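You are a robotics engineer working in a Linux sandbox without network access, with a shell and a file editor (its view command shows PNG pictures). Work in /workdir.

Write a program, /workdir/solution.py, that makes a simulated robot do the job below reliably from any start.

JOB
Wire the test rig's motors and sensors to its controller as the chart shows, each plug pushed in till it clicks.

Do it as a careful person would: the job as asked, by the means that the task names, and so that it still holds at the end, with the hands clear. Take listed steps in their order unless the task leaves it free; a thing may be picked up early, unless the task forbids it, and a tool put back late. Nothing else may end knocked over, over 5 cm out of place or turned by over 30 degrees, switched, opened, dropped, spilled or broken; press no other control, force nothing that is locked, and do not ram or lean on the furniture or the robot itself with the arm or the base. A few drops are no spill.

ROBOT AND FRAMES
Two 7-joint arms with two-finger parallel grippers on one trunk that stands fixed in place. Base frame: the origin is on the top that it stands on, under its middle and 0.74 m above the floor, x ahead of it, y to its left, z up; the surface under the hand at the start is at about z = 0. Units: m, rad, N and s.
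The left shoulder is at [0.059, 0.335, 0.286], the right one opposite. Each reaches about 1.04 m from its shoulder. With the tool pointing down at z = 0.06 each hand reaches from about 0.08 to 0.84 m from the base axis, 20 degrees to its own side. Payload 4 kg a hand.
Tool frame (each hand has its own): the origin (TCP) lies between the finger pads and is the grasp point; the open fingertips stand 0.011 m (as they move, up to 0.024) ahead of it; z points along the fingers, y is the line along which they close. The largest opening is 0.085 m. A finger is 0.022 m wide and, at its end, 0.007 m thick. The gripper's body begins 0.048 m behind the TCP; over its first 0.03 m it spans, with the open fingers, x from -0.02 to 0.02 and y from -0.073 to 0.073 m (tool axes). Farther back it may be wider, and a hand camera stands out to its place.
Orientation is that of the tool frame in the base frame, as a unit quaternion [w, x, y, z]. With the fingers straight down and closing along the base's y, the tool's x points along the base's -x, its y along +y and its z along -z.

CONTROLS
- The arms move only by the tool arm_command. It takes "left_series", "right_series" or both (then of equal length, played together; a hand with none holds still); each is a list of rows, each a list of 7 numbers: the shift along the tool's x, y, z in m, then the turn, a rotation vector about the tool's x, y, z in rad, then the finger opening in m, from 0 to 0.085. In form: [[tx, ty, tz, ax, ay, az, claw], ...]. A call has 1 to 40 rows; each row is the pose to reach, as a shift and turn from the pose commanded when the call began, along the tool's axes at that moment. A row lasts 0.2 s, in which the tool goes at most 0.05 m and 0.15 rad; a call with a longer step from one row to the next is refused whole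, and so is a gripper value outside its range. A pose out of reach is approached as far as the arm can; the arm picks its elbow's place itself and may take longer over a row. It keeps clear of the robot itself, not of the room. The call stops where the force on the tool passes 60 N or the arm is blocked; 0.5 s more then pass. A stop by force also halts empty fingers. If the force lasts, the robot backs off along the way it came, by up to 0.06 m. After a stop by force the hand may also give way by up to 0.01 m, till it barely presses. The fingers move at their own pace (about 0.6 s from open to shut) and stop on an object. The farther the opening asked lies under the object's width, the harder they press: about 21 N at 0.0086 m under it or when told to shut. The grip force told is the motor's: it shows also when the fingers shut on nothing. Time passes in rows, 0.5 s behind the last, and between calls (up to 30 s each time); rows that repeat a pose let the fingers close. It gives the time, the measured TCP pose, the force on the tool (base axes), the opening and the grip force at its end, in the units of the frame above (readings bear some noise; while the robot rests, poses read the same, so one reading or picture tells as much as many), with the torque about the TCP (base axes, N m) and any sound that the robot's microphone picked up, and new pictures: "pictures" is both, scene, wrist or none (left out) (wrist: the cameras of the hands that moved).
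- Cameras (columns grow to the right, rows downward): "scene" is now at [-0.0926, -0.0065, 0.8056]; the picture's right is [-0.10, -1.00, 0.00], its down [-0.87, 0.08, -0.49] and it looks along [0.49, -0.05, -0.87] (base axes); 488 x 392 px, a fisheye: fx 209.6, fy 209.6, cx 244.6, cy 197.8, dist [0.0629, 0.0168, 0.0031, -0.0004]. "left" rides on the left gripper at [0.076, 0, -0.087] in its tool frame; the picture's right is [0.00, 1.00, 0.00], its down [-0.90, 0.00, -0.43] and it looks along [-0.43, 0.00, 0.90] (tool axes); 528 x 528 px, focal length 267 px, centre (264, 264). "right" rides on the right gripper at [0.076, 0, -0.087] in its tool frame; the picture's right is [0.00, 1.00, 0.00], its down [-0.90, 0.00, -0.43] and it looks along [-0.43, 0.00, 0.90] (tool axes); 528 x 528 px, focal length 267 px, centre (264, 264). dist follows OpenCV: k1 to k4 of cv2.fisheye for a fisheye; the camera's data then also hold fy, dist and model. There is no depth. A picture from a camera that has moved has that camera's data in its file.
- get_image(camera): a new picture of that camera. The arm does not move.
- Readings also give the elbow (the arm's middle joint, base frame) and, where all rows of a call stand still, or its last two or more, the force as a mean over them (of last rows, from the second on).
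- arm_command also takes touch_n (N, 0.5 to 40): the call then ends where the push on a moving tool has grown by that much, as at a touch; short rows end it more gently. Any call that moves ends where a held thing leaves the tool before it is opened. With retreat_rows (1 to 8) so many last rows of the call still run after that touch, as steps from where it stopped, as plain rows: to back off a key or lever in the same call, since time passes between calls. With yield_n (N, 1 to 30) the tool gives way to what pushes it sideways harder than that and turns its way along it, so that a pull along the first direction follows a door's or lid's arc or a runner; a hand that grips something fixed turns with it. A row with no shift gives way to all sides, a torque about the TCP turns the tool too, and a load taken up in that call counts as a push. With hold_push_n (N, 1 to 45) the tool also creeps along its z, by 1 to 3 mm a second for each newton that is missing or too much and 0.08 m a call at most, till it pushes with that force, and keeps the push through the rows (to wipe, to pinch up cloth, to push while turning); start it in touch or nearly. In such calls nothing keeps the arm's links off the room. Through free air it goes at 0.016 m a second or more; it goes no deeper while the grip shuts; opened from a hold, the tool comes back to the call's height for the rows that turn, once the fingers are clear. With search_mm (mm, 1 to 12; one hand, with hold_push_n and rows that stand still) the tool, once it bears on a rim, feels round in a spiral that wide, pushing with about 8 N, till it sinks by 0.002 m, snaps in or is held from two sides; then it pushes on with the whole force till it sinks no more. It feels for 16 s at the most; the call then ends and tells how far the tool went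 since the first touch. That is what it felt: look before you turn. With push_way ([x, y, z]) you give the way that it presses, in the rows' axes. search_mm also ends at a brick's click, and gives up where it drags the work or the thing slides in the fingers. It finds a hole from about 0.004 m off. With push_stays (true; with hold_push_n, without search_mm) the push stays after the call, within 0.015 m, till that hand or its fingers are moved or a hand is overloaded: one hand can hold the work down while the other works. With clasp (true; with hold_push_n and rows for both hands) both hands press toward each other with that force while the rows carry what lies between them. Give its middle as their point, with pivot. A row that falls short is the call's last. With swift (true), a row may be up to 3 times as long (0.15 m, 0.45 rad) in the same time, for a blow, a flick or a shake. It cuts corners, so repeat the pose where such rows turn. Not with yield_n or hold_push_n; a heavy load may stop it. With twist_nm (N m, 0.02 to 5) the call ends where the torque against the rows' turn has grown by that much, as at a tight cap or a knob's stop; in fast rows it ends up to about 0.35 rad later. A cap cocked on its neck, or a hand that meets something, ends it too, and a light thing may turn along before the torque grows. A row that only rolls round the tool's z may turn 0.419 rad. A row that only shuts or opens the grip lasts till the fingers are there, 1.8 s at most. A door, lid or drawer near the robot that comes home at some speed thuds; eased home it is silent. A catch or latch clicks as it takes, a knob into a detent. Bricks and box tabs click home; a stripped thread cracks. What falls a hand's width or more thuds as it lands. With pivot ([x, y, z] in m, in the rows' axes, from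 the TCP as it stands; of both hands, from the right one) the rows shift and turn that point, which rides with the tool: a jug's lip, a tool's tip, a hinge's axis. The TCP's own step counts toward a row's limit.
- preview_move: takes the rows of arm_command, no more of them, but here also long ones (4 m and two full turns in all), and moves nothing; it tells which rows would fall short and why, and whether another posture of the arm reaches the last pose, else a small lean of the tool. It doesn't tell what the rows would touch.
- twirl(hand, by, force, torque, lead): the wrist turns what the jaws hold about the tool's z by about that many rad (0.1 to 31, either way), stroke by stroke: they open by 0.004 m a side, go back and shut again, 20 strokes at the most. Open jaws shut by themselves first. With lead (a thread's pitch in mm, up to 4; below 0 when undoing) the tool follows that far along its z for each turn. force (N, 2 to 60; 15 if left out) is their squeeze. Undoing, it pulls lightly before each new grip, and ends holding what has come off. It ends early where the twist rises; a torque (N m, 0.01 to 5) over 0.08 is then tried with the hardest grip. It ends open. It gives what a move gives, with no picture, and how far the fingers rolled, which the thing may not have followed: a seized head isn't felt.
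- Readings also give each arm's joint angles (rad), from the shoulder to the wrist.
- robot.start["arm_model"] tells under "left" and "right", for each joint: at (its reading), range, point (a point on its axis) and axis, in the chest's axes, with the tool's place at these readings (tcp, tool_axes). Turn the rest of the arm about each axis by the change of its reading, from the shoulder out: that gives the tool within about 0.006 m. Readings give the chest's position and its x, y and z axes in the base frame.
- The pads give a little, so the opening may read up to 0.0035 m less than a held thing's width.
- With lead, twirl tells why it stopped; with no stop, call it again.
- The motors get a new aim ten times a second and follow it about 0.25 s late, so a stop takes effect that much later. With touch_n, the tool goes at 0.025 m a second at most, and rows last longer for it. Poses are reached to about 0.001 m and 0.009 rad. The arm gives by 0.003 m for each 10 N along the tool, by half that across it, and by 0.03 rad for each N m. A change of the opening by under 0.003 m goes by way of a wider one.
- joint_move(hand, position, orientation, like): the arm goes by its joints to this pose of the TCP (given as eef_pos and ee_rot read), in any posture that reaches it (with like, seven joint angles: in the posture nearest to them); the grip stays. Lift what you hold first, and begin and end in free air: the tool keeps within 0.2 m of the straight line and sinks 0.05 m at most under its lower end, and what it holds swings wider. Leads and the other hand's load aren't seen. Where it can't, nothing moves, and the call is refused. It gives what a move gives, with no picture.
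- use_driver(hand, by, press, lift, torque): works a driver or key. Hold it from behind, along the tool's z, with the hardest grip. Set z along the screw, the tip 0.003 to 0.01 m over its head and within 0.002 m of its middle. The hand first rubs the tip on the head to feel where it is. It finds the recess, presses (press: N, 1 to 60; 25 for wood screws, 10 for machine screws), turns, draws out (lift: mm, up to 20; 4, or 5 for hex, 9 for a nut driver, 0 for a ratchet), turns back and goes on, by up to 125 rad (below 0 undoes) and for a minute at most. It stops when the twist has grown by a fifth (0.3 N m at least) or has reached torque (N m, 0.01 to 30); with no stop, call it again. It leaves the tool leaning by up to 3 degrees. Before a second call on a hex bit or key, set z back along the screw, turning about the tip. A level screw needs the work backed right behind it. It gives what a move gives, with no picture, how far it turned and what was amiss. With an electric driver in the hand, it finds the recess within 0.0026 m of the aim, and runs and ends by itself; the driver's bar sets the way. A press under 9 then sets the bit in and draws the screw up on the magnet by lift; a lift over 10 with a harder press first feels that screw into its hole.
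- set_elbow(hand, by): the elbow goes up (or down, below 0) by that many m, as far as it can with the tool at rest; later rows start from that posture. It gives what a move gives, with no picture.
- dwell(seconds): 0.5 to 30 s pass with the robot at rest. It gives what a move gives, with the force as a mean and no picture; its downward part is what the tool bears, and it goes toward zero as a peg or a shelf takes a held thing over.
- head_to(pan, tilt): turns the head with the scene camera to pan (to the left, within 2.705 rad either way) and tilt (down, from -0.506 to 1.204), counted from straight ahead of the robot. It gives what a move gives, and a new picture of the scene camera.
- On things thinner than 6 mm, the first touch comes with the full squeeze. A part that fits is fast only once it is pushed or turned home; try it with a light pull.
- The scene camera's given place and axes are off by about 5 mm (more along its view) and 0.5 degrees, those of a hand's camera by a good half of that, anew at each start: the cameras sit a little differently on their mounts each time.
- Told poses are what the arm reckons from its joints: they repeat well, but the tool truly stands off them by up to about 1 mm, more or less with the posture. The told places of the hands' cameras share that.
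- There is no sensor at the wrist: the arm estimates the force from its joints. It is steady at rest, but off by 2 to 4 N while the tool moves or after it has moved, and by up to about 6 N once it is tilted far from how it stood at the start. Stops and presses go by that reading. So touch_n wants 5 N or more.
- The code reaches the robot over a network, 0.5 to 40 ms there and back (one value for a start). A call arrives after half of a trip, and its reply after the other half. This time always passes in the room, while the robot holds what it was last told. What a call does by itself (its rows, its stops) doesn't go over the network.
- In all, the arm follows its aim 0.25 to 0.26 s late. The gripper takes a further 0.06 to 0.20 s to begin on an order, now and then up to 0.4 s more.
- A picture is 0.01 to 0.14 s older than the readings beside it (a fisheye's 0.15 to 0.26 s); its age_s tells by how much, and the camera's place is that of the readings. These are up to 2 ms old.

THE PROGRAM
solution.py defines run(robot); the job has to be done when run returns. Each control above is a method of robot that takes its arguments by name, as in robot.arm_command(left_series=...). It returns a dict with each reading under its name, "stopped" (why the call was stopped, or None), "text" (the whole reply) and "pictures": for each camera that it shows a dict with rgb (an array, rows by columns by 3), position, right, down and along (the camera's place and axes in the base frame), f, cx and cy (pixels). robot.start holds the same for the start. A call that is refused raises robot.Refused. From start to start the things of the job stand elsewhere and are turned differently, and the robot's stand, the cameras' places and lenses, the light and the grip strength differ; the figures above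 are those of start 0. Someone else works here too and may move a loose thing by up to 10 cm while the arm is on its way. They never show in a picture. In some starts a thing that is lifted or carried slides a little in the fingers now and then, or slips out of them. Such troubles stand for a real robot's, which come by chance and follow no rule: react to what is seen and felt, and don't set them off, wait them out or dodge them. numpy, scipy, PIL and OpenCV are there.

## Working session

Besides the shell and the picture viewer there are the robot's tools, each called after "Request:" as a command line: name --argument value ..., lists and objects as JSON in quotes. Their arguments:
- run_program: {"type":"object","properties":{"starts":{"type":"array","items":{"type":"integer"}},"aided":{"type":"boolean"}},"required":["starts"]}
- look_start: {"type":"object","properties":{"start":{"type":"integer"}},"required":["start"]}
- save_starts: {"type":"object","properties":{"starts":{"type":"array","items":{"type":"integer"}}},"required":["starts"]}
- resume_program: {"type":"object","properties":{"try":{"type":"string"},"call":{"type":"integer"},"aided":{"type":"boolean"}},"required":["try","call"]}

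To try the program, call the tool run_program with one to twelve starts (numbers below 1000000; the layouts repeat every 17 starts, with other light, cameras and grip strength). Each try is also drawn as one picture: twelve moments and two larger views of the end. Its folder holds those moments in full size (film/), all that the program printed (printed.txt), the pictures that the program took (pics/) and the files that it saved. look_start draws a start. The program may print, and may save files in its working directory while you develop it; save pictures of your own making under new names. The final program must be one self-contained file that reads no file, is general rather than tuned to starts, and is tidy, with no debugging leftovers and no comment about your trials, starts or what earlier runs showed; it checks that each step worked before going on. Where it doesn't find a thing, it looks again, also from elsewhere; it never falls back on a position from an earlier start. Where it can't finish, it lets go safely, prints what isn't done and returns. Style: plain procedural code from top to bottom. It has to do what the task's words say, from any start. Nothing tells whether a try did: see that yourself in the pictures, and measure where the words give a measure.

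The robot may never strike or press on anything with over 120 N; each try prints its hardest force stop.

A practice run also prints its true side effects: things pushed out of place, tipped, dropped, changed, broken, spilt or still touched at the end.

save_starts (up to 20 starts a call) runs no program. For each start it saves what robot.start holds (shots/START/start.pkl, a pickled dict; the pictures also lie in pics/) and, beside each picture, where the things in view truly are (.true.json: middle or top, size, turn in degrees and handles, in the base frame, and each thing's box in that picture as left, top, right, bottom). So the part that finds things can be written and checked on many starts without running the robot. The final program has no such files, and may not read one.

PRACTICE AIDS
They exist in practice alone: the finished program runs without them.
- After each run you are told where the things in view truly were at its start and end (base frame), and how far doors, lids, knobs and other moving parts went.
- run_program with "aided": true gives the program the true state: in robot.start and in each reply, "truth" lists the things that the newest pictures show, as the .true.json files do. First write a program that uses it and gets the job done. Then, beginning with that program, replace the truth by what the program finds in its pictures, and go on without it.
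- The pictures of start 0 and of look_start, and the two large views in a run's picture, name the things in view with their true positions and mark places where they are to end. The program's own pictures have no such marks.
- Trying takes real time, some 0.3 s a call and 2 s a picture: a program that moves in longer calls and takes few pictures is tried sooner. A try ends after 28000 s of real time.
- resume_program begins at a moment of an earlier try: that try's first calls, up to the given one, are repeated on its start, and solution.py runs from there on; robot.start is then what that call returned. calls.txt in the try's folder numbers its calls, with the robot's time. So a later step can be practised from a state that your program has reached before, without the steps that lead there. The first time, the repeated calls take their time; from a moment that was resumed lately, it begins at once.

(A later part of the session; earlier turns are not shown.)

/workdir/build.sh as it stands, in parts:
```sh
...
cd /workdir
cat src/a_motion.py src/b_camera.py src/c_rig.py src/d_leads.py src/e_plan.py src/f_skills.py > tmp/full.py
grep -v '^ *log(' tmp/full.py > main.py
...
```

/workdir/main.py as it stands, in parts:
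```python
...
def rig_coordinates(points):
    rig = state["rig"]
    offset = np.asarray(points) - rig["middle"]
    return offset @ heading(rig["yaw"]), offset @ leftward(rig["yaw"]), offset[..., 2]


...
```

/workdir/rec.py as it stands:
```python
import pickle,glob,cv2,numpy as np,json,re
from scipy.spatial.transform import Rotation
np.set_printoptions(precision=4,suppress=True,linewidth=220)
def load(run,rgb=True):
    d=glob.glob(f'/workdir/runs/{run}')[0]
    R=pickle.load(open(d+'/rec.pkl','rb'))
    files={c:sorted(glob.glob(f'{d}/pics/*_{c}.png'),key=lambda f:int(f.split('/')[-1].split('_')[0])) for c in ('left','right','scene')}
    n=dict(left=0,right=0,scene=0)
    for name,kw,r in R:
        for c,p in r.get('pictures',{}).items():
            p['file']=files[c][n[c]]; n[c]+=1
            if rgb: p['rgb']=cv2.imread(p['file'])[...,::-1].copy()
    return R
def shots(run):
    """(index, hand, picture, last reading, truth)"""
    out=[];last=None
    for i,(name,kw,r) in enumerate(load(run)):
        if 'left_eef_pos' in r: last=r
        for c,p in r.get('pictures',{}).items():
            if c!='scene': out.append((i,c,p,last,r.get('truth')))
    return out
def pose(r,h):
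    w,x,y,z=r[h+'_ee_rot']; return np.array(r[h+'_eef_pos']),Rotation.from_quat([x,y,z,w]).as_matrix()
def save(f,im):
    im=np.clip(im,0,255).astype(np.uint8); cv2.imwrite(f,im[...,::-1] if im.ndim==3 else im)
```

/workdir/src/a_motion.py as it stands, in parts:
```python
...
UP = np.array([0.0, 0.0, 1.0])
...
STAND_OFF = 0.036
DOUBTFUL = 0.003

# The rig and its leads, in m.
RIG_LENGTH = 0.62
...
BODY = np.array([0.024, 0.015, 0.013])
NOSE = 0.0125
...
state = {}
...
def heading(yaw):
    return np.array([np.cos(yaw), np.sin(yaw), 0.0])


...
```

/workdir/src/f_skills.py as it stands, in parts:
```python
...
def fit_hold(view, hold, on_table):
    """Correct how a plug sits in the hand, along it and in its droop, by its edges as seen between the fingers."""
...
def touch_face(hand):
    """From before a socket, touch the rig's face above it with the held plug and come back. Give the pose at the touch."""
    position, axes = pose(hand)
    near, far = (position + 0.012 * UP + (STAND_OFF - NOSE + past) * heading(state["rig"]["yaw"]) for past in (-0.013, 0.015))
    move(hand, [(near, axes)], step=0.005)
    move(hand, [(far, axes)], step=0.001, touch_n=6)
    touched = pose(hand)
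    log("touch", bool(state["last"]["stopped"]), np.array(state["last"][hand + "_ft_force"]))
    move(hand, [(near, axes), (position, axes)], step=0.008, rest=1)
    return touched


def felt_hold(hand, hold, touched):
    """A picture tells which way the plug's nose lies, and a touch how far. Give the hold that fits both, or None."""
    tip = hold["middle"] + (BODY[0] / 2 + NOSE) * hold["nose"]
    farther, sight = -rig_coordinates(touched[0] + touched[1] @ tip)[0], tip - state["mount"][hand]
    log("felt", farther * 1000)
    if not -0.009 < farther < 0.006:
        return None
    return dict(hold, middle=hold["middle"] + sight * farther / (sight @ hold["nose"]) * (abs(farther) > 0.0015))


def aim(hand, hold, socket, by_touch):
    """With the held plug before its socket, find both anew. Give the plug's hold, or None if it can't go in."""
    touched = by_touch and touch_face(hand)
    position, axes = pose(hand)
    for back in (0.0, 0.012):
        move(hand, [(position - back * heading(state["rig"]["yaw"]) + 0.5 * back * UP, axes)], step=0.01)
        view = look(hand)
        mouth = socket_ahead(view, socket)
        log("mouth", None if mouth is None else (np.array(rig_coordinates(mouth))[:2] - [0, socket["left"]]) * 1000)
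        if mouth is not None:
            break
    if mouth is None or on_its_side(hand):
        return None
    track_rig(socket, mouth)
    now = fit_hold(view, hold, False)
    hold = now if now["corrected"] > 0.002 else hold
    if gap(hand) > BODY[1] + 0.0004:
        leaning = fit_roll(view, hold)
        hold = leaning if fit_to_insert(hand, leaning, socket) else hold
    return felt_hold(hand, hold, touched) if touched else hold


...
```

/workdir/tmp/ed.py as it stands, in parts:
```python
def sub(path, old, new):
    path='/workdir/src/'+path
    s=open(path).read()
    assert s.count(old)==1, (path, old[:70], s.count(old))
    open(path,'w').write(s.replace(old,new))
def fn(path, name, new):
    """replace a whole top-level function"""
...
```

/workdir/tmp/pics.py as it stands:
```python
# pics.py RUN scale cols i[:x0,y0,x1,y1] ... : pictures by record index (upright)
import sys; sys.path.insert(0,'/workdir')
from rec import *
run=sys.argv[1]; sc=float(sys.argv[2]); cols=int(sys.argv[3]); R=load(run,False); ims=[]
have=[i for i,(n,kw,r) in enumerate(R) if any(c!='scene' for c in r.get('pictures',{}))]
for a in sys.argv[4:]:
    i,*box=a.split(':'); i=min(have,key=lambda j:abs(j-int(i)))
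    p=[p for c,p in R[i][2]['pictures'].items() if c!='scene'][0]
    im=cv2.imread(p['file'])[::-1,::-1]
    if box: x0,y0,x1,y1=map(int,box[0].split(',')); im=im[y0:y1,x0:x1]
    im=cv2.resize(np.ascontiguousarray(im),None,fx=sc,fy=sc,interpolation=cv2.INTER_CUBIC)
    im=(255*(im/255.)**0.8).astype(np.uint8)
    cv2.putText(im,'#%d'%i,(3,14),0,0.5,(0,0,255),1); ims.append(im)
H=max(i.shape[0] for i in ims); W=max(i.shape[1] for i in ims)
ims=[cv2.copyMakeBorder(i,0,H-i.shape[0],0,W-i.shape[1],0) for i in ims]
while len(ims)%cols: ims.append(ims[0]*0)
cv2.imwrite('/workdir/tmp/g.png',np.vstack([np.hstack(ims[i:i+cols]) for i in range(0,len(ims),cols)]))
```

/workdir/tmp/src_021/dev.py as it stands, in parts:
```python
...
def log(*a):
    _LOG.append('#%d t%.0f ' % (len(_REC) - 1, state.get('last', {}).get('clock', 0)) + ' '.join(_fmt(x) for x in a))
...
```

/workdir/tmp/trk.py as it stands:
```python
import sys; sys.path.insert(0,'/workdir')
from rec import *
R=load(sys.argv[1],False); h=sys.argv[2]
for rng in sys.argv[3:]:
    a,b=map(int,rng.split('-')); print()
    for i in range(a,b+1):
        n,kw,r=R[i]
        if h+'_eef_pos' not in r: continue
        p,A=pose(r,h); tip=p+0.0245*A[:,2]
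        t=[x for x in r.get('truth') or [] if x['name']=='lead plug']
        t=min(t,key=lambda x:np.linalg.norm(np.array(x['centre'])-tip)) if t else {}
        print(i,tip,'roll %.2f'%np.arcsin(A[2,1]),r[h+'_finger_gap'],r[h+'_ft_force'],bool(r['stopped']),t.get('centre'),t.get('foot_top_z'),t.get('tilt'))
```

```bash
cd /workdir && python tmp/lg.py 022_start81 225 900 | cut -c1-400; python tmp/lg.py 022_start20 100 900 | cut -c1-300; python tmp/lg.py 022_start41 330 900 | cut -c1-300; python tmp/trk.py 022_start71 left 140-152;python tmp/trk.py 022_start71 right 140-152; python tmp/pics.py 022_start71 1 3 141 150 164
```

```text
cl .375 | touch T [1.90 1.20 -.2] | felt 1.00 | p.358T | ok
#250 insert right [.171 .202] 1.93 p .08 r . s .264 c 7.1 T | touch T [-.2 -.5 -1.80] | felt 1.18 | p.58T | ok
#276 insert left [.292 -.109] -1.27 p .08 r . s .032 c .4 T | tot [] .86 . | cl 1.40
#282 insert left [.29 -.111] -1.19 p .08 r . s .032 c 1.20 T | tot [] .94 . | cl .93 | *left the tool* | gap 0.0158 tips 0.0075 | fit 1.00 .14 3.8 | carry stopped [.303 -.047 .096] .016 [1.70 -4.5 -2.50]
#313 insert left [.261 -.09] -1.28 p .08 r . s .032 c .4 T | board [-26.8 1.14] 14.4 | 2/1 | tot [] 1.23 . | cl .4 | gap 0.0158 tips 0.0040 | fit 4.4 -.08 3.8 | *left the tool* | carry stopped [.258 -.084 .033] .016 [1.20 -.5 -.3]
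#334 shift left [.262 -.088] -1.28 p .08 r . s .032 c 1.04 T [.292 -.043] -1.43 | tot [] 1.01 . | cl .4 | gap 0.0158 tips 0.0051 | *pop* | empty -.267 T -.001 .001
#361 insert left [.345 -.214] .06 p .08 r .1 s -.267 c .056 T | tot [7.0] .97 . | tot [5.8] 2.15 . | gap 0.0155 tips 0.0046 | gap 0.0155 | touch T [-1.10 .4 0.] | roll .14 | felt .293 | p1.89F | s-2.60 | ok
#391 insert left [.285 -.084] -1.15 p .08 r . s .032 c .4 T | tot [] 1.65 . | cl 1.40
#397 shift left [.286 -.084] -1.12 by:boot p .08 r . s .032 c 1.13 T [.286 -.039] -1.42 | tot [] 2.19 . | cl .33 | gap 0.0036 tips 0.0070
#412 insert left [.279 -.06] -1.42 p .08 r . s .032 c .259 T | tot [] 2.09 . | cl 1.12
#418 insert left [.278 -.06] -1.43 p .08 r . s .032 c 1.07 T | tot [] 2.81 . | cl 1.14
#424 shift left [.264 .091 .002] -1.47 by:cable p . r . s .032 c 1.32 T [.293 .12] -1.65 | tot [] 2.15 . | gap 0.0025 tips 0.0011
#451 insert left [.331 .117] -.74 p .08 r . s .032 c . T | tot [] 2.79 . | fit 1.60 .14 3.8 | touch T [-.4 1.40 -1.60] | felt .476 | p-.269T | ok
#106 shift right [.343 .326] 1.28 p . r -.33 s .185 c 1.30 T [.298 .356] 1.55 | gap 0.0163 tips 0.0055
#124 insert right [.294 .346] 1.57 p .08 r . s .185 c 1.52 T | touch T [-1.20 .2 .2] | felt -.91 | p.94F | s-.256 | ok
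#153 insert left [.255 -.105] -1.27 p .08 r . s .066 c .6 T | tot [8.5 20.4] 1.37 . | cl .67 | fit 3.4 -.02 3.9 | carry stopped [.319 .07 .095] .015 [-.2 -4.3 -1.20]
#174 shift left [.234 .049 .002] -1.60 by:cable p . r . s .066 c 3.3 T [.275] -1.71 | tot [8.4 14.0] 6.2 . | cl 1.34
#179 shift left [.26 -.098] -.59 p .08 r . s .066 c 3.7 T [.305 -.098] -.62 | tot [8.0 13.9] 6.3 . | cl 1.60
#185 shift left [.26 -.098] -.62 by:boot p .08 r . s .066 c 3.7 T [.305 -.098] -.62 | tot [7.9 13.9] 6.4 . | cl 1.40
#191 shift left [.233 .049 .002] -1.65 by:cable p . r . s .066 c 4.3 T [.275] -1.71 | tot [7.6 13.9] 6.4 . | cl 1.45 | gap 0.0027 tips 0.0028 | carry stopped [.295 .156 .044] . [-1.30 1.10 -.2]
#218 shift left [.221 -.043 .002] -1.53 by:cable p . r . s .066 c 3.5 T [.299 -.085] -1.20 | tot [8.4 12.3] 6.8 . | cl .78
#227 shift left [.258 -.101] -.66 p .08 r . s .066 c 1.96 T [.303 -.086] -1.08 | tot [10.2 14.8] 5.6 . | cl 1.13 | gap 0.0156 tips 0.0051
#243 insert left [.288 -.08] -.015 p .08 r . s .066 c .045 T | tot [12.4 15.2] 2.32 . | cl .161 | touch T [-4. -.7 .3] | felt .174 | p-.477T | ok
#268 insert left [.251 -.149] -1.39 p .08 r . s -.135 c 3.2 T | cl .293 | touch T [-2.60 .5 -.7] | felt .62 | p-.118T | ok
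#294 insert right [.267 .245] 1.27 p .08 r . s -.033 c . T | tot [22.5 22.5] .87 . | touch T [-.9 .3 -1.70] | felt .98 | p.55T | ok
#320 insert right [.201 .254] 1.42 p .08 r . s .265 c 4.7 T | touch T [-1.40 -.3 -.6] | felt .425 | rim 12.7 | s4.6 | p3.4F | s.53 | ok
#349 insert left [.146 -.059] -1.74 p .08 r . s .033 c . T | tot [17.8 22.6] .65 . | touch T [-1.90 .8 1.] | felt .56 | p-.001T | ok
#377 insert left [.223 -.106] -1.54 p .08 r . s -.265 c 8.2 T | touch T [-2.50 2.30 -.5] | felt .349 | rim 12.6 | s5.0 | p3.6F | s.313 | ok
#408 shift right [.235 .124] 1.48 by:boot p .08 r . s . c 1.10 T [.19 .109] 1.92 | tot [] .79 . | cl .4 | gap 0.0037 tips 0.0073 | carry stopped [.223 .076 .056] .004 [3.7 2.40 -.4]
#424 insert right [.237 .101] 1.36 p .08 r . s . c .51 T | tot [] .78 . | cl 1.40
#430 shift right [.237 .101] 1.42 by:boot p .08 r . s . c 1.02 T [.192 .086] 1.77 | tot [] .87 . | cl .4 | gap 0.0082 tips 0.0064 | carry stopped [.205 .06 .057] .002 [4.2 2. -.2]
#446 insert right [.239 .084] 1.34 p .08 r . s . c .4 T | tot [] .75 . | cl .4 | fit 2.80 -.08 3.8 | touch T [-.7 .6 -.7] | felt .144 | p-.481T | ok
#337 shift left [.116 -.139 .002] -1.29 by:cable p . r . s -.263 c 7.4 T [.183 -.288] -1.77 | gap 0.0029 tips 0.0010
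#352 insert left [.165 -.285] -1.83 p .3 r . s -.263 c 8.1 T | cl .61 | unfit hold .038
#370 insert left [.213 -.312] -1.72 p .18 r . s -.263 c 8.1 T | fit -.2 .18 3.7 | unfit hold .182 | cl 1.10
#387 shift left [.213 -.312] -1.72 by:boot p .08 r . s -.263 c 8.7 T [.243 -.372] -1.47 | gap 0.0084 tips 0.0037
#412 insert left [.246 -.367] -1.43 p .3 r . s -.263 c 5.2 T | cl .59 | fit .2 .08 4.1 | unfit hold .083 | fit .2 .08 4.1 | touch T [-2.90 0. -1.70] | felt 1.38 | p.94T | ok
#452 insert right [.129 -.014] 1.62 p .08 r . s .002 c . T | tot [] .386 . | touch T [-2.10 1. .2] | felt 2.81 | rim 8.1 | s.045 | ok

140 [ 0.2695 -0.0946  0.005 ] roll -0.01 0.0152 [-0.5, 1.3, 0.7] False [0.272, -0.1, 0.007] [0.0, 0.013] 91
143 [ 0.2632 -0.081   0.0691] roll -0.01 0.0152 [-0.5, 1.8, 1.1] False [0.265, -0.089, 0.066] [0.05, 0.082] 111
144 [0.3222 0.0782 0.0339] roll -0.00 0.0152 [-0.5, -0.2, -0.5] False [0.33, 0.077, 0.031] [0.015, 0.047] 111
145 [0.3327 0.0784 0.0463] roll -0.00 0.0152 [-0.1, -2.2, 0.4] False [0.341, 0.077, 0.043] [0.027, 0.059] 111
146 [0.3445 0.0789 0.0453] roll -0.00 0.0152 [-0.8, -0.5, 0.4] True [0.353, 0.078, 0.042] [0.026, 0.058] 111
147 [0.3225 0.0783 0.0343] roll -0.00 0.0152 [1.7, 0.7, 1.3] False [0.331, 0.077, 0.031] [0.015, 0.047] 112
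148 [0.3226 0.0782 0.0344] roll -0.00 0.0152 [0.3, 0.9, 1.4] False [0.331, 0.077, 0.031] [0.015, 0.047] 112
150 [0.3391 0.0783 0.042 ] roll 0.00 0.0152 [1.1, -0.2, 0.6] False [0.346, 0.077, 0.037] [0.026, 0.048] 98
151 [0.3451 0.0789 0.041 ] roll 0.00 0.0152 [-3.5, -0.8, -1.0] False [0.352, 0.078, 0.036] [0.025, 0.047] 97
152 [0.3513 0.0793 0.0398] roll 0.08 0.0152 [1.5, -0.2, 0.9] True [0.358, 0.079, 0.034] [0.025, 0.043] 95

140 [ 0.5669 -0.2388  0.5615] roll -0.00 0.0851 [1.5, -1.0, -0.8] False [0.367, -0.187, 0.036] [0.029, 0.043] 90
143 [ 0.5669 -0.2389  0.5615] roll -0.00 0.0851 [0.6, 0.7, -1.7] False [0.367, -0.187, 0.036] [0.029, 0.043] 90
144 [ 0.5669 -0.2388  0.5615] roll -0.00 0.0851 [0.7, 0.7, -3.2] False [0.367, -0.185, 0.036] [0.029, 0.043] 90
145 [ 0.5669 -0.2388  0.5615] roll -0.00 0.0851 [0.8, 1.4, -3.6] False [0.367, -0.185, 0.036] [0.029, 0.043] 90
146 [ 0.5669 -0.2389  0.5615] roll -0.00 0.0851 [1.2, -0.3, -3.7] True [0.367, -0.185, 0.036] [0.029, 0.043] 90
147 [ 0.5669 -0.2389  0.5615] roll -0.00 0.0851 [1.3, 0.8, -3.2] False [0.367, -0.185, 0.036] [0.029, 0.043] 90
148 [ 0.5669 -0.2388  0.5615] roll -0.00 0.0851 [1.9, 0.7, -3.0] False [0.367, -0.185, 0.036] [0.029, 0.043] 90
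150 [ 0.5669 -0.2388  0.5616] roll -0.00 0.0851 [-0.7, -0.1, -1.9] False [0.367, -0.185, 0.036] [0.029, 0.043] 90
151 [ 0.5669 -0.2389  0.5615] roll -0.00 0.0851 [0.0, 0.9, -1.6] False [0.367, -0.185, 0.036] [0.029, 0.043] 90
152 [ 0.5669 -0.2389  0.5615] roll -0.00 0.0851 [1.8, 0.6, 0.4] True [0.367, -0.185, 0.036] [0.029, 0.043] 90
```

View /workdir/tmp/g.png

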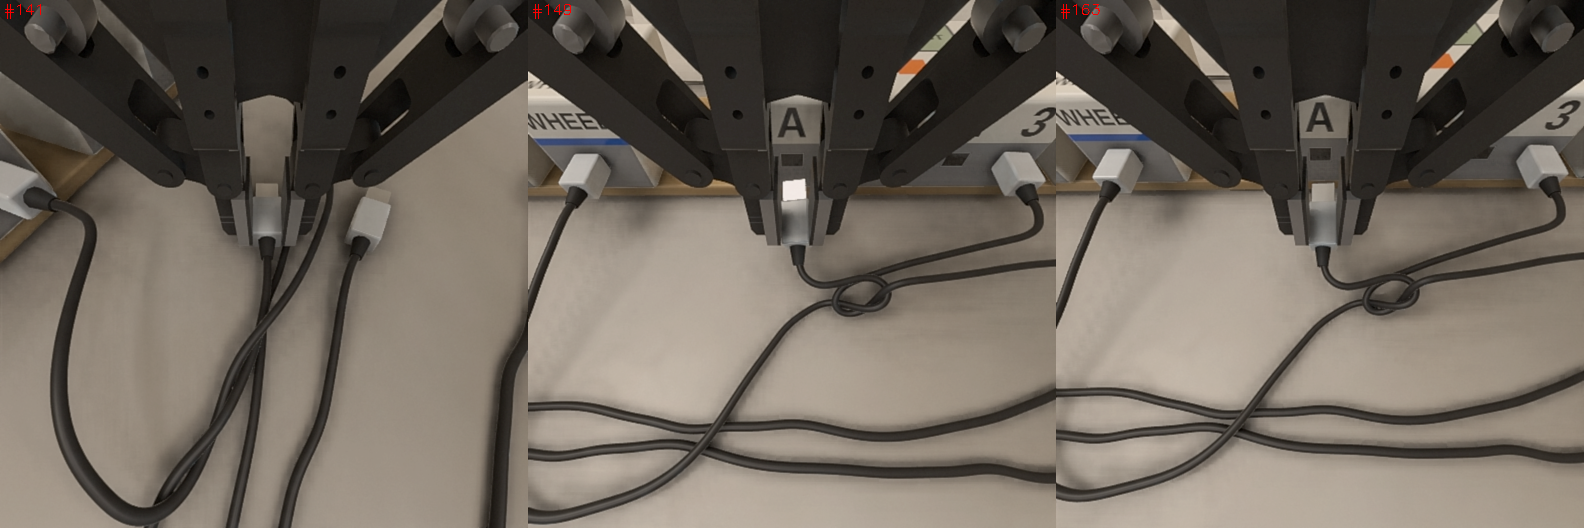

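```bash
cd /workdir && cat > tmp/e43.py <<'E'
from ed import *
F='f_skills.py'
fn(F,'felt_hold','''
def felt_hold(hand, hold, touched):
    """A picture tells which way the plug's nose lies, and a touch how far. Give the hold that fits both, or None."""
    tip = hold["middle"] + (BODY[0] / 2 + NOSE) * hold["nose"]
    sight = tip - state["mount"][hand]
    farther = -rig_coordinates(touched[0] + touched[1] @ tip)[0] - TOUCH_SLACK
    log("felt", farther * 1000)
    if not -0.009 < farther < 0.007:
        return None
    return dict(hold, middle=hold["middle"] + sight * farther / (sight @ hold["nose"]) * (abs(farther) > 0.0013))
''')
sub(F,'''    now = fit_hold(view, hold, False)
    hold = now if''','''    now = fit_hold(view, hold, False)
    if now["corrected"] > DOUBTFUL and not by_touch:
        return aim(hand, hold, socket, True)
    hold = now if''')
sub(F,'''    near, far = (position + 0.012 * UP + (STAND_OFF - NOSE + past) * heading(state["rig"]["yaw"]) for past in (-0.013, 0.015))
''','''    near, far = (position + 0.012 * UP + ahead * heading(state["rig"]["yaw"]) for ahead in (0.01, 0.045))
''')
sub('a_motion.py','DOUBTFUL = 0.003\n','DOUBTFUL = 0.003\nTOUCH_SLACK = 0.0008\n')
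E
cd tmp && python e43.py && cd .. && ./build.sh
```

```text
(no output)
```

Request:
run_program --starts '[90,91,92,93,94,95,96,97,98,99,101,102]' --aided true

```text
start 90: the program ran to its end; ended at 695 s after 382 calls; force stops 0; side effects: none; picture: runs/023_start90/film.png
truly, at the start (base frame, m): black lead middle [0.194, 0.157, 0.003]; lead plug middle [0.216, 0.377, 0.007], turned -6.0 degrees; lead plug middle [0.172, -0.064, 0.007], turned 174.0 degrees; black lead middle [0.257, 0.148, 0.003]; lead plug middle [0.271, 0.37, 0.007], turned -4.0 degrees; lead plug middle [0.244, -0.073, 0.007], turned 177.0 degrees; black lead middle [0.26, 0.046, 0.003]; lead plug middle [0.275, 0.267, 0.007], turned -4.0 degrees; lead plug middle [0.244, -0.175, 0.007], turned 176.0 degrees; black lead middle [0.317, -0.013, 0.003]; lead plug middle [0.319, 0.209, 0.007], turned -1.0 degrees; lead plug middle [0.314, -0.234, 0.007], turned 179.0 degrees; black lead middle [0.347, 0.07, 0.003]; lead plug middle [0.356, 0.292, 0.007], turned -2.0 degrees; lead plug middle [0.337, -0.151, 0.007], turned 178.0 degrees; test rig middle [0.452, 0.042, 0.043], turned -89.0 degrees
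truly, at the end (base frame, m): black lead middle [0.286, -0.09, 0.021]; lead plug middle [0.382, 0.041, 0.035], turned -89.0 degrees; lead plug middle [0.386, -0.224, 0.035], turned -90.0 degrees; black lead middle [0.276, 0.186, 0.017]; lead plug middle [0.375, 0.305, 0.036], turned -87.0 degrees; lead plug middle [0.381, 0.074, 0.036], turned -89.0 degrees; black lead middle [0.268, -0.041, 0.017]; lead plug middle [0.382, 0.008, 0.036], turned -89.0 degrees; lead plug middle [0.383, -0.094, 0.036], turned -89.0 degrees; black lead middle [0.285, 0.123, 0.015]; lead plug middle [0.377, 0.225, 0.036], turned -87.0 degrees; lead plug middle [0.38, 0.106, 0.036], turned -88.0 degrees; black lead middle [0.293, -0.047, 0.017]; lead plug middle [0.383, -0.025, 0.036], turned -90.0 degrees; lead plug middle [0.385, -0.159, 0.036], turned -91.0 degrees

start 91: the program ran to its end; ended at 492 s after 298 calls; force stops 0; side effects: none; picture: runs/023_start91/film.png
truly, at the start (base frame, m): black lead middle [0.212, -0.131, 0.003]; lead plug middle [0.174, 0.087, 0.007], turned 10.0 degrees; lead plug middle [0.25, -0.349, 0.007], turned -170.0 degrees; black lead middle [0.222, 0.063, 0.003]; lead plug middle [0.2, 0.283, 0.007], turned 6.0 degrees; lead plug middle [0.244, -0.158, 0.007], turned -174.0 degrees; black lead middle [0.263, -0.005, 0.003]; lead plug middle [0.254, 0.216, 0.007], turned 2.0 degrees; lead plug middle [0.272, -0.227, 0.007], turned -178.0 degrees; black lead middle [0.312, 0.014, 0.004]; lead plug middle [0.307, 0.235, 0.007], turned 0.0 degrees; lead plug middle [0.338, -0.206, 0.007], turned -167.0 degrees; black lead middle [0.322, -0.074, 0.003]; lead plug middle [0.342, 0.147, 0.007], turned -5.0 degrees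; lead plug middle [0.302, -0.294, 0.007], turned 175.0 degrees; wiring chart middle [0.63, -0.086, 0.133], turned -93.0 degrees
truly, at the end (base frame, m): black lead middle [0.293, -0.116, 0.023]; lead plug middle [0.376, -0.01, 0.036], turned -91.0 degrees; lead plug middle [0.374, -0.275, 0.036], turned -91.0 degrees; black lead middle [0.286, 0.119, 0.015]; lead plug middle [0.379, 0.255, 0.036], turned -90.0 degrees; lead plug middle [0.377, 0.023, 0.036], turned -90.0 degrees; black lead middle [0.277, -0.054, 0.018]; lead plug middle [0.376, -0.043, 0.036], turned -91.0 degrees; lead plug middle [0.375, -0.145, 0.036], turned -90.0 degrees; black lead middle [0.263, 0.113, 0.017]; lead plug middle [0.378, 0.175, 0.036], turned -91.0 degrees; lead plug middle [0.377, 0.056, 0.036], turned -91.0 degrees; black lead middle [0.297, -0.093, 0.023]; lead plug middle [0.376, -0.076, 0.036], turned -91.0 degrees; lead plug middle [0.374, -0.21, 0.036], turned -91.0 degrees

start 92: the program ran to its end; ended at 640 s after 363 calls; force stops 0; side effects: none; picture: runs/023_start92/film.png
truly, at the start (base frame, m): black lead middle [0.122, -0.147, 0.003]; lead plug middle [0.079, 0.068, 0.007], turned 6.0 degrees; black lead middle [0.162, -0.004, 0.004]; lead plug middle [0.216, 0.21, 0.007], turned -14.0 degrees; black lead middle [0.219, -0.183, 0.004]; lead plug middle [0.235, 0.037, 0.007], turned -2.0 degrees; black lead middle [0.219, -0.097, 0.003]; lead plug middle [0.21, 0.123, 0.007], turned 2.0 degrees; lead plug middle [0.24, -0.317, 0.007], turned -177.0 degrees; black lead middle [0.291, -0.147, 0.003]; lead plug middle [0.294, 0.074, 0.007], turned -1.0 degrees; test rig middle [0.391, -0.095, 0.043], turned -90.0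 degrees; wiring chart middle [0.582, -0.175, 0.133], turned -90.0 degrees
truly, at the end (base frame, m): black lead middle [0.223, -0.225, 0.023]; lead plug middle [0.321, -0.095, 0.036], turned -91.0 degrees; lead plug middle [0.32, -0.36, 0.036], turned -91.0 degrees; black lead middle [0.218, 0.054, 0.019]; lead plug middle [0.32, 0.17, 0.036], turned -90.0 degrees; lead plug middle [0.321, -0.062, 0.036], turned -91.0 degrees; black lead middle [0.206, -0.18, 0.017]; lead plug middle [0.321, -0.128, 0.036], turned -89.0 degrees; lead plug middle [0.322, -0.231, 0.036], turned -90.0 degrees; black lead middle [0.22, 0.0, 0.014]; lead plug middle [0.321, 0.09, 0.036], turned -90.0 degrees; lead plug middle [0.321, -0.03, 0.036], turned -89.0 degrees; black lead middle [0.244, -0.174, 0.019]; lead plug middle [0.321, -0.161, 0.036], turned -90.0 degrees; lead plug middle [0.322, -0.295, 0.036], turned -91.0 degrees

start 93: the program ran to its end; ended at 592 s after 336 calls; force stops 0; side effects: none; picture: runs/023_start93/film.png
truly, at the start (base frame, m): black lead middle [0.204, -0.099, 0.003]; lead plug middle [0.196, 0.122, 0.007], turned 2.0 degrees; lead plug middle [0.211, -0.321, 0.007], turned -178.0 degrees; black lead middle [0.234, 0.007, 0.003]; lead plug middle [0.24, 0.228, 0.007], turned -2.0 degrees; lead plug middle [0.228, -0.215, 0.007], turned 178.0 degrees; black lead middle [0.26, -0.111, 0.003]; lead plug middle [0.269, 0.11, 0.007], turned -2.0 degrees; lead plug middle [0.251, -0.333, 0.007], turned 178.0 degrees; black lead middle [0.308, -0.101, 0.003]; lead plug middle [0.304, 0.121, 0.007], turned 1.0 degrees; lead plug middle [0.312, -0.322, 0.007], turned -179.0 degrees; black lead middle [0.335, -0.026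, 0.003]; lead plug middle [0.323, 0.195, 0.007], turned 3.0 degrees; lead plug middle [0.347, -0.247, 0.007], turned -177.0 degrees; test rig middle [0.436, -0.05, 0.043], turned -90.0 degrees
truly, at the end (base frame, m): black lead middle [0.287, -0.151, 0.026]; lead plug middle [0.366, -0.049, 0.036], turned -91.0 degrees; lead plug middle [0.364, -0.314, 0.036], turned -92.0 degrees; black lead middle [0.271, 0.078, 0.017]; lead plug middle [0.367, 0.214, 0.036], turned -87.0 degrees; lead plug middle [0.366, -0.017, 0.036], turned -90.0 degrees; black lead middle [0.265, -0.095, 0.02]; lead plug middle [0.366, -0.083, 0.036], turned -91.0 degrees; lead plug middle [0.363, -0.185, 0.036], turned -90.0 degrees; black lead middle [0.266, -0.145, 0.016]; lead plug middle [0.365, -0.115, 0.036], turned -92.0 degrees; lead plug middle [0.364, -0.249, 0.036], turned -92.0 degrees; black lead middle [0.278, 0.027, 0.017]; lead plug middle [0.367, 0.134, 0.036], turned -88.0 degrees; lead plug middle [0.366, 0.016, 0.036], turned -90.0 degrees

start 94: the program ran to its end; ended at 556 s after 328 calls; force stops 0; side effects: none; picture: runs/023_start94/film.png
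truly, at the start (base frame, m): black lead middle [0.178, -0.079, 0.003]; lead plug middle [0.181, 0.143, 0.007], turned -1.0 degrees; black lead middle [0.245, 0.08, 0.003]; lead plug middle [0.246, 0.301, 0.007], turned 0.0 degrees; lead plug middle [0.243, -0.142, 0.007], turned 180.0 degrees; black lead middle [0.358, -0.076, 0.003]; lead plug middle [0.362, 0.145, 0.007], turned -1.0 degrees; lead plug middle [0.354, -0.298, 0.007], turned 179.0 degrees; black lead middle [0.293, -0.069, 0.003]; lead plug middle [0.293, 0.152, 0.007], turned 0.0 degrees; lead plug middle [0.293, -0.291, 0.007], turned 180.0 degrees; black lead middle [0.318, 0.073, 0.003]; lead plug middle [0.31, 0.294, 0.007], turned 2.0 degrees; lead plug middle [0.326, -0.149, 0.007], turned -178.0 degrees; test rig middle [0.459, 0.004, 0.043], turned -89.0 degrees; wiring chart middle [0.636, -0.003, 0.133], turned -91.0 degrees
truly, at the end (base frame, m): black lead middle [0.289, -0.164, 0.022]; lead plug middle [0.376, -0.027, 0.036], turned -85.0 degrees; lead plug middle [0.397, -0.291, 0.036], turned -85.0 degrees; black lead middle [0.262, 0.112, 0.018]; lead plug middle [0.354, 0.237, 0.036], turned -85.0 degrees; lead plug middle [0.373, 0.006, 0.036], turned -85.0 degrees; black lead middle [0.295, -0.127, 0.018]; lead plug middle [0.381, -0.093, 0.036], turned -84.0 degrees; lead plug middle [0.393, -0.226, 0.036], turned -85.0 degrees; black lead middle [0.271, -0.109, 0.017]; lead plug middle [0.379, -0.06, 0.036], turned -85.0 degrees; lead plug middle [0.387, -0.161, 0.036], turned -85.0 degrees; black lead middle [0.284, 0.039, 0.021]; lead plug middle [0.36, 0.157, 0.036], turned -84.0 degrees; lead plug middle [0.367, 0.038, 0.036], turned -83.0 degrees

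start 95: the program ran to its end; ended at 825 s after 450 calls; force stops 0; side effects: none; picture: runs/023_start95/film.png
truly, at the start (base frame, m): black lead middle [0.127, -0.02, 0.003]; lead plug middle [0.117, -0.242, 0.007], turned 177.0 degrees; black lead middle [0.231, 0.022, 0.003]; lead plug middle [0.266, 0.24, 0.007], turned -8.0 degrees; lead plug middle [0.194, -0.194, 0.007], turned 177.0 degrees; black lead middle [0.297, -0.183, 0.004]; lead plug middle [0.329, 0.035, 0.007], turned -7.0 degrees; lead plug middle [0.277, -0.402, 0.007], turned -178.0 degrees; black lead middle [0.229, -0.096, 0.003]; lead plug middle [0.268, 0.122, 0.007], turned -10.0 degrees; lead plug middle [0.186, -0.313, 0.007], turned 167.0 degrees; black lead middle [0.296, -0.077, 0.003]; lead plug middle [0.296, 0.143, 0.007], turned -8.0 degrees; lead plug middle [0.298, -0.298, 0.007], turned 173.0 degrees; wiring chart middle [0.59, -0.074, 0.133], turned -91.0 degrees; test rig middle [0.41, -0.094, 0.043], turned -89.0 degrees
truly, at the end (base frame, m): black lead middle [0.244, 0.024, 0.02]; lead plug middle [0.333, 0.168, 0.036], turned -86.0 degrees; lead plug middle [0.338, -0.063, 0.036], turned -88.0 degrees; black lead middle [0.25, -0.025, 0.017]; lead plug middle [0.336, 0.089, 0.036], turned -87.0 degrees; lead plug middle [0.338, -0.03, 0.036], turned -88.0 degrees; black lead middle [0.231, -0.221, 0.015]; lead plug middle [0.341, -0.162, 0.036], turned -89.0 degrees; lead plug middle [0.343, -0.296, 0.036], turned -88.0 degrees; black lead middle [0.238, -0.188, 0.02]; lead plug middle [0.34, -0.128, 0.036], turned -89.0 degrees; lead plug middle [0.343, -0.231, 0.036], turned -89.0 degrees; black lead middle [0.256, -0.203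, 0.017]; lead plug middle [0.34, -0.096, 0.036], turned -89.0 degrees; lead plug middle [0.344, -0.36, 0.036], turned -92.0 degrees

start 96: the program ran to its end; ended at 535 s after 311 calls; force stops 0; side effects: none; picture: runs/023_start96/film.png
truly, at the start (base frame, m): black lead middle [0.185, -0.141, 0.003]; lead plug middle [0.196, 0.08, 0.007], turned -3.0 degrees; lead plug middle [0.173, -0.362, 0.007], turned 177.0 degrees; black lead middle [0.245, 0.024, 0.003]; lead plug middle [0.261, 0.245, 0.007], turned -4.0 degrees; lead plug middle [0.228, -0.197, 0.007], turned 176.0 degrees; black lead middle [0.286, -0.113, 0.003]; lead plug middle [0.276, 0.108, 0.007], turned 3.0 degrees; lead plug middle [0.296, -0.335, 0.007], turned -175.0 degrees; black lead middle [0.303, -0.041, 0.003]; lead plug middle [0.302, 0.18, 0.007], turned 0.0 degrees; lead plug middle [0.304, -0.263, 0.007], turned -179.0 degrees; black lead middle [0.354, -0.034, 0.003]; lead plug middle [0.36, 0.187, 0.007], turned -2.0 degrees; lead plug middle [0.347, -0.256, 0.007], turned 178.0 degrees; test rig middle [0.454, -0.064, 0.043], turned -88.0 degrees
truly, at the end (base frame, m): black lead middle [0.297, 0.043, 0.027]; lead plug middle [0.374, 0.198, 0.036], turned -87.0 degrees; lead plug middle [0.382, -0.033, 0.036], turned -89.0 degrees; black lead middle [0.295, -0.193, 0.018]; lead plug middle [0.383, -0.066, 0.036], turned -88.0 degrees; lead plug middle [0.392, -0.332, 0.036], turned -88.0 degrees; black lead middle [0.272, -0.161, 0.016]; lead plug middle [0.384, -0.1, 0.036], turned -87.0 degrees; lead plug middle [0.388, -0.202, 0.036], turned -88.0 degrees; black lead middle [0.283, 0.018, 0.016]; lead plug middle [0.377, 0.118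, 0.036], turned -88.0 degrees; lead plug middle [0.381, -0.001, 0.036], turned -87.0 degrees; black lead middle [0.296, -0.159, 0.017]; lead plug middle [0.385, -0.132, 0.036], turned -89.0 degrees; lead plug middle [0.389, -0.266, 0.036], turned -90.0 degrees

start 97: the program ran to its end; ended at 518 s after 293 calls; force stops 0; side effects: none; picture: runs/023_start97/film.png
truly, at the start (base frame, m): black lead middle [0.169, 0.128, 0.003]; lead plug middle [0.2, 0.347, 0.007], turned -8.0 degrees; lead plug middle [0.137, -0.092, 0.007], turned 172.0 degrees; black lead middle [0.236, 0.218, 0.003]; lead plug middle [0.228, 0.439, 0.007], turned 2.0 degrees; lead plug middle [0.246, -0.004, 0.007], turned -177.0 degrees; black lead middle [0.246, 0.033, 0.003]; lead plug middle [0.273, 0.253, 0.007], turned -7.0 degrees; lead plug middle [0.219, -0.187, 0.007], turned 173.0 degrees; black lead middle [0.284, 0.054, 0.003]; lead plug middle [0.312, 0.274, 0.007], turned -7.0 degrees; lead plug middle [0.256, -0.166, 0.007], turned 173.0 degrees; black lead middle [0.377, -0.02, 0.003]; lead plug middle [0.34, 0.198, 0.007], turned 10.0 degrees; lead plug middle [0.414, -0.239, 0.007], turned -170.0 degrees; test rig middle [0.448, 0.132, 0.043], turned -88.0 degrees
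truly, at the end (base frame, m): black lead middle [0.268, 0.276, 0.018]; lead plug middle [0.376, 0.161, 0.036], turned -87.0 degrees; black lead middle [0.287, -0.01, 0.02]; lead plug middle [0.378, 0.128, 0.036], turned -86.0 degrees; black lead middle [0.275, 0.056, 0.014]; lead plug middle [0.379, 0.096, 0.036], turned -88.0 degrees; black lead middle [0.28, 0.21, 0.015]; lead plug middle [0.369, 0.313, 0.036], turned -87.0 degrees; lead plug middle [0.375, 0.194, 0.036], turned -88.0 degrees; black lead middle [0.313, 0.048, 0.017]; lead plug middle [0.381, 0.063, 0.036], turned -88.0 degrees

start 98: the program ran to its end; ended at 664 s after 394 calls; force stops 0; side effects: none; picture: runs/023_start98/film.png
truly, at the start (base frame, m): black lead middle [0.208, -0.038, 0.003]; lead plug middle [0.215, 0.181, 0.007], turned -4.0 degrees; lead plug middle [0.216, -0.258, 0.007], turned -176.0 degrees; black lead middle [0.19, 0.065, 0.005]; lead plug middle [0.156, 0.283, 0.007], turned 9.0 degrees; lead plug middle [0.238, -0.149, 0.007], turned -157.0 degrees; black lead middle [0.285, 0.092, 0.003]; lead plug middle [0.271, 0.311, 0.007], turned 9.0 degrees; lead plug middle [0.291, -0.13, 0.007], turned -177.0 degrees; black lead middle [0.259, 0.002, 0.003]; lead plug middle [0.245, 0.222, 0.007], turned 10.0 degrees; lead plug middle [0.252, -0.22, 0.007], turned 177.0 degrees; black lead middle [0.337, -0.008, 0.003]; lead plug middle [0.325, 0.213, 0.007], turned 3.0 degrees; lead plug middle [0.35, -0.229, 0.007], turned -177.0 degrees; test rig middle [0.455, 0.024, 0.043], turned -89.0 degrees
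truly, at the end (base frame, m): black lead middle [0.325, -0.076, 0.029]; lead plug middle [0.385, 0.022, 0.036], turned -89.0 degrees; lead plug middle [0.388, -0.242, 0.036], turned -92.0 degrees; black lead middle [0.31, 0.132, 0.024]; lead plug middle [0.384, 0.055, 0.036], turned -89.0 degrees; black lead middle [0.282, 0.113, 0.013]; black lead middle [0.274, -0.041, 0.015]; lead plug middle [0.385, -0.01, 0.036], turned -90.0 degrees; lead plug middle [0.386, -0.113, 0.036], turned -89.0 degrees; black lead middle [0.309, -0.053, 0.017]; lead plug middle [0.385, -0.043, 0.036], turned -91.0 degrees; lead plug middle [0.388, -0.177, 0.036], turned -90.0 degrees

start 99: the program ran to its end; ended at 579 s after 341 calls; force stops 0; side effects: none; picture: runs/023_start99/film.png
truly, at the start (base frame, m): black lead middle [0.155, -0.022, 0.003]; lead plug middle [0.129, 0.198, 0.007], turned 7.0 degrees; lead plug middle [0.18, -0.242, 0.007], turned -173.0 degrees; black lead middle [0.243, 0.04, 0.003]; lead plug middle [0.248, 0.261, 0.007], turned -1.0 degrees; lead plug middle [0.239, -0.181, 0.007], turned 179.0 degrees; black lead middle [0.318, -0.141, 0.004]; lead plug middle [0.372, 0.073, 0.007], turned -21.0 degrees; lead plug middle [0.291, -0.36, 0.007], turned 175.0 degrees; black lead middle [0.315, -0.168, 0.003]; lead plug middle [0.31, 0.044, 0.007], turned -18.0 degrees; lead plug middle [0.346, -0.383, 0.007], turned -179.0 degrees; black lead middle [0.347, -0.033, 0.003]; lead plug middle [0.364, 0.187, 0.007], turned -12.0 degrees; lead plug middle [0.325, -0.252, 0.007], turned 169.0 degrees; test rig middle [0.464, 0.003, 0.043], turned -90.0 degrees
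truly, at the end (base frame, m): black lead middle [0.289, 0.155, 0.017]; lead plug middle [0.392, 0.268, 0.036], turned -90.0 degrees; lead plug middle [0.393, 0.036, 0.036], turned -90.0 degrees; black lead middle [0.3, -0.117, 0.021]; lead plug middle [0.393, 0.003, 0.036], turned -90.0 degrees; lead plug middle [0.395, -0.262, 0.036], turned -91.0 degrees; black lead middle [0.294, -0.067, 0.02]; lead plug middle [0.393, -0.03, 0.036], turned -89.0 degrees; lead plug middle [0.394, -0.132, 0.036], turned -90.0 degrees; black lead middle [0.305, 0.082, 0.015]; lead plug middle [0.392, 0.188, 0.036], turned -89.0 degrees; lead plug middle [0.391, 0.069, 0.036], turned -89.0 degrees; black lead middle [0.323, -0.092, 0.021]; lead plug middle [0.394, -0.063, 0.036], turned -89.0 degrees; lead plug middle [0.394, -0.197, 0.036], turned -90.0 degrees

start 101: the program ran to its end; ended at 522 s after 295 calls; force stops 0; side effects: none; picture: runs/023_start101/film.png
truly, at the start (base frame, m): black lead middle [0.177, 0.103, 0.003]; lead plug middle [0.197, 0.324, 0.007], turned -5.0 degrees; lead plug middle [0.157, -0.117, 0.007], turned 175.0 degrees; black lead middle [0.226, 0.033, 0.003]; lead plug middle [0.214, 0.254, 0.007], turned 3.0 degrees; lead plug middle [0.236, -0.189, 0.007], turned -177.0 degrees; black lead middle [0.298, -0.067, 0.003]; lead plug middle [0.27, 0.153, 0.007], turned 7.0 degrees; lead plug middle [0.327, -0.286, 0.007], turned -172.0 degrees; black lead middle [0.308, 0.074, 0.004]; lead plug middle [0.292, 0.294, 0.007], turned 3.0 degrees; lead plug middle [0.352, -0.143, 0.007], turned -159.0 degrees; black lead middle [0.333, 0.009, 0.003]; lead plug middle [0.336, 0.23, 0.007], turned -1.0 degrees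; lead plug middle [0.33, -0.212, 0.007], turned -179.0 degrees; test rig middle [0.448, -0.022, 0.043], turned -87.0 degrees
truly, at the end (base frame, m): black lead middle [0.267, 0.123, 0.018]; lead plug middle [0.366, 0.24, 0.036], turned -87.0 degrees; lead plug middle [0.376, 0.008, 0.036], turned -88.0 degrees; black lead middle [0.286, -0.163, 0.023]; lead plug middle [0.377, -0.025, 0.036], turned -87.0 degrees; lead plug middle [0.389, -0.29, 0.036], turned -88.0 degrees; black lead middle [0.268, -0.1, 0.016]; lead plug middle [0.378, -0.059, 0.036], turned -86.0 degrees; lead plug middle [0.383, -0.16, 0.036], turned -87.0 degrees; black lead middle [0.28, 0.05, 0.018]; lead plug middle [0.369, 0.16, 0.036], turned -87.0 degrees; lead plug middle [0.374, 0.041, 0.036], turned -87.0 degrees; black lead middle [0.276, -0.146, 0.016]; lead plug middle [0.38, -0.091, 0.036], turned -88.0 degrees; lead plug middle [0.386, -0.225, 0.036], turned -87.0 degrees

start 102: the program ran to its end; ended at 513 s after 279 calls; force stops 0; side effects: none; picture: runs/023_start102/film.png
truly, at the start (base frame, m): black lead middle [0.16, -0.123, 0.003]; lead plug middle [0.088, 0.084, 0.007], turned 16.0 degrees; lead plug middle [0.186, -0.334, 0.007], turned 171.0 degrees; black lead middle [0.15, 0.027, 0.004]; lead plug middle [0.184, 0.243, 0.007], turned 2.0 degrees; lead plug middle [0.102, -0.185, 0.007], turned 178.0 degrees; black lead middle [0.217, 0.031, 0.003]; lead plug middle [0.22, 0.253, 0.007], turned -1.0 degrees; lead plug middle [0.216, -0.19, 0.007], turned -180.0 degrees; black lead middle [0.242, -0.035, 0.003]; lead plug middle [0.244, 0.187, 0.007], turned -1.0 degrees; lead plug middle [0.24, -0.256, 0.007], turned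 179.0 degrees; black lead middle [0.286, -0.038, 0.003]; lead plug middle [0.281, 0.184, 0.007], turned 1.0 degrees; lead plug middle [0.291, -0.259, 0.007], turned -179.0 degrees; wiring chart middle [0.582, -0.005, 0.133], turned -88.0 degrees
truly, at the end (base frame, m): black lead middle [0.214, -0.105, 0.018]; lead plug middle [0.33, -0.061, 0.036], turned -92.0 degrees; lead plug middle [0.327, -0.162, 0.036], turned -92.0 degrees; black lead middle [0.23, -0.158, 0.021]; lead plug middle [0.331, -0.027, 0.036], turned -92.0 degrees; lead plug middle [0.323, -0.293, 0.036], turned -92.0 degrees; black lead middle [0.24, 0.106, 0.014]; lead plug middle [0.339, 0.237, 0.036], turned -91.0 degrees; lead plug middle [0.332, 0.005, 0.036], turned -92.0 degrees; black lead middle [0.251, -0.102, 0.019]; lead plug middle [0.329, -0.093, 0.036], turned -92.0 degrees; lead plug middle [0.324, -0.227, 0.036], turned -93.0 degrees; black lead middle [0.263, 0.067, 0.016]; lead plug middle [0.336, 0.158, 0.036], turned -92.0 degrees; lead plug middle [0.333, 0.038, 0.036], turned -92.0 degrees
```

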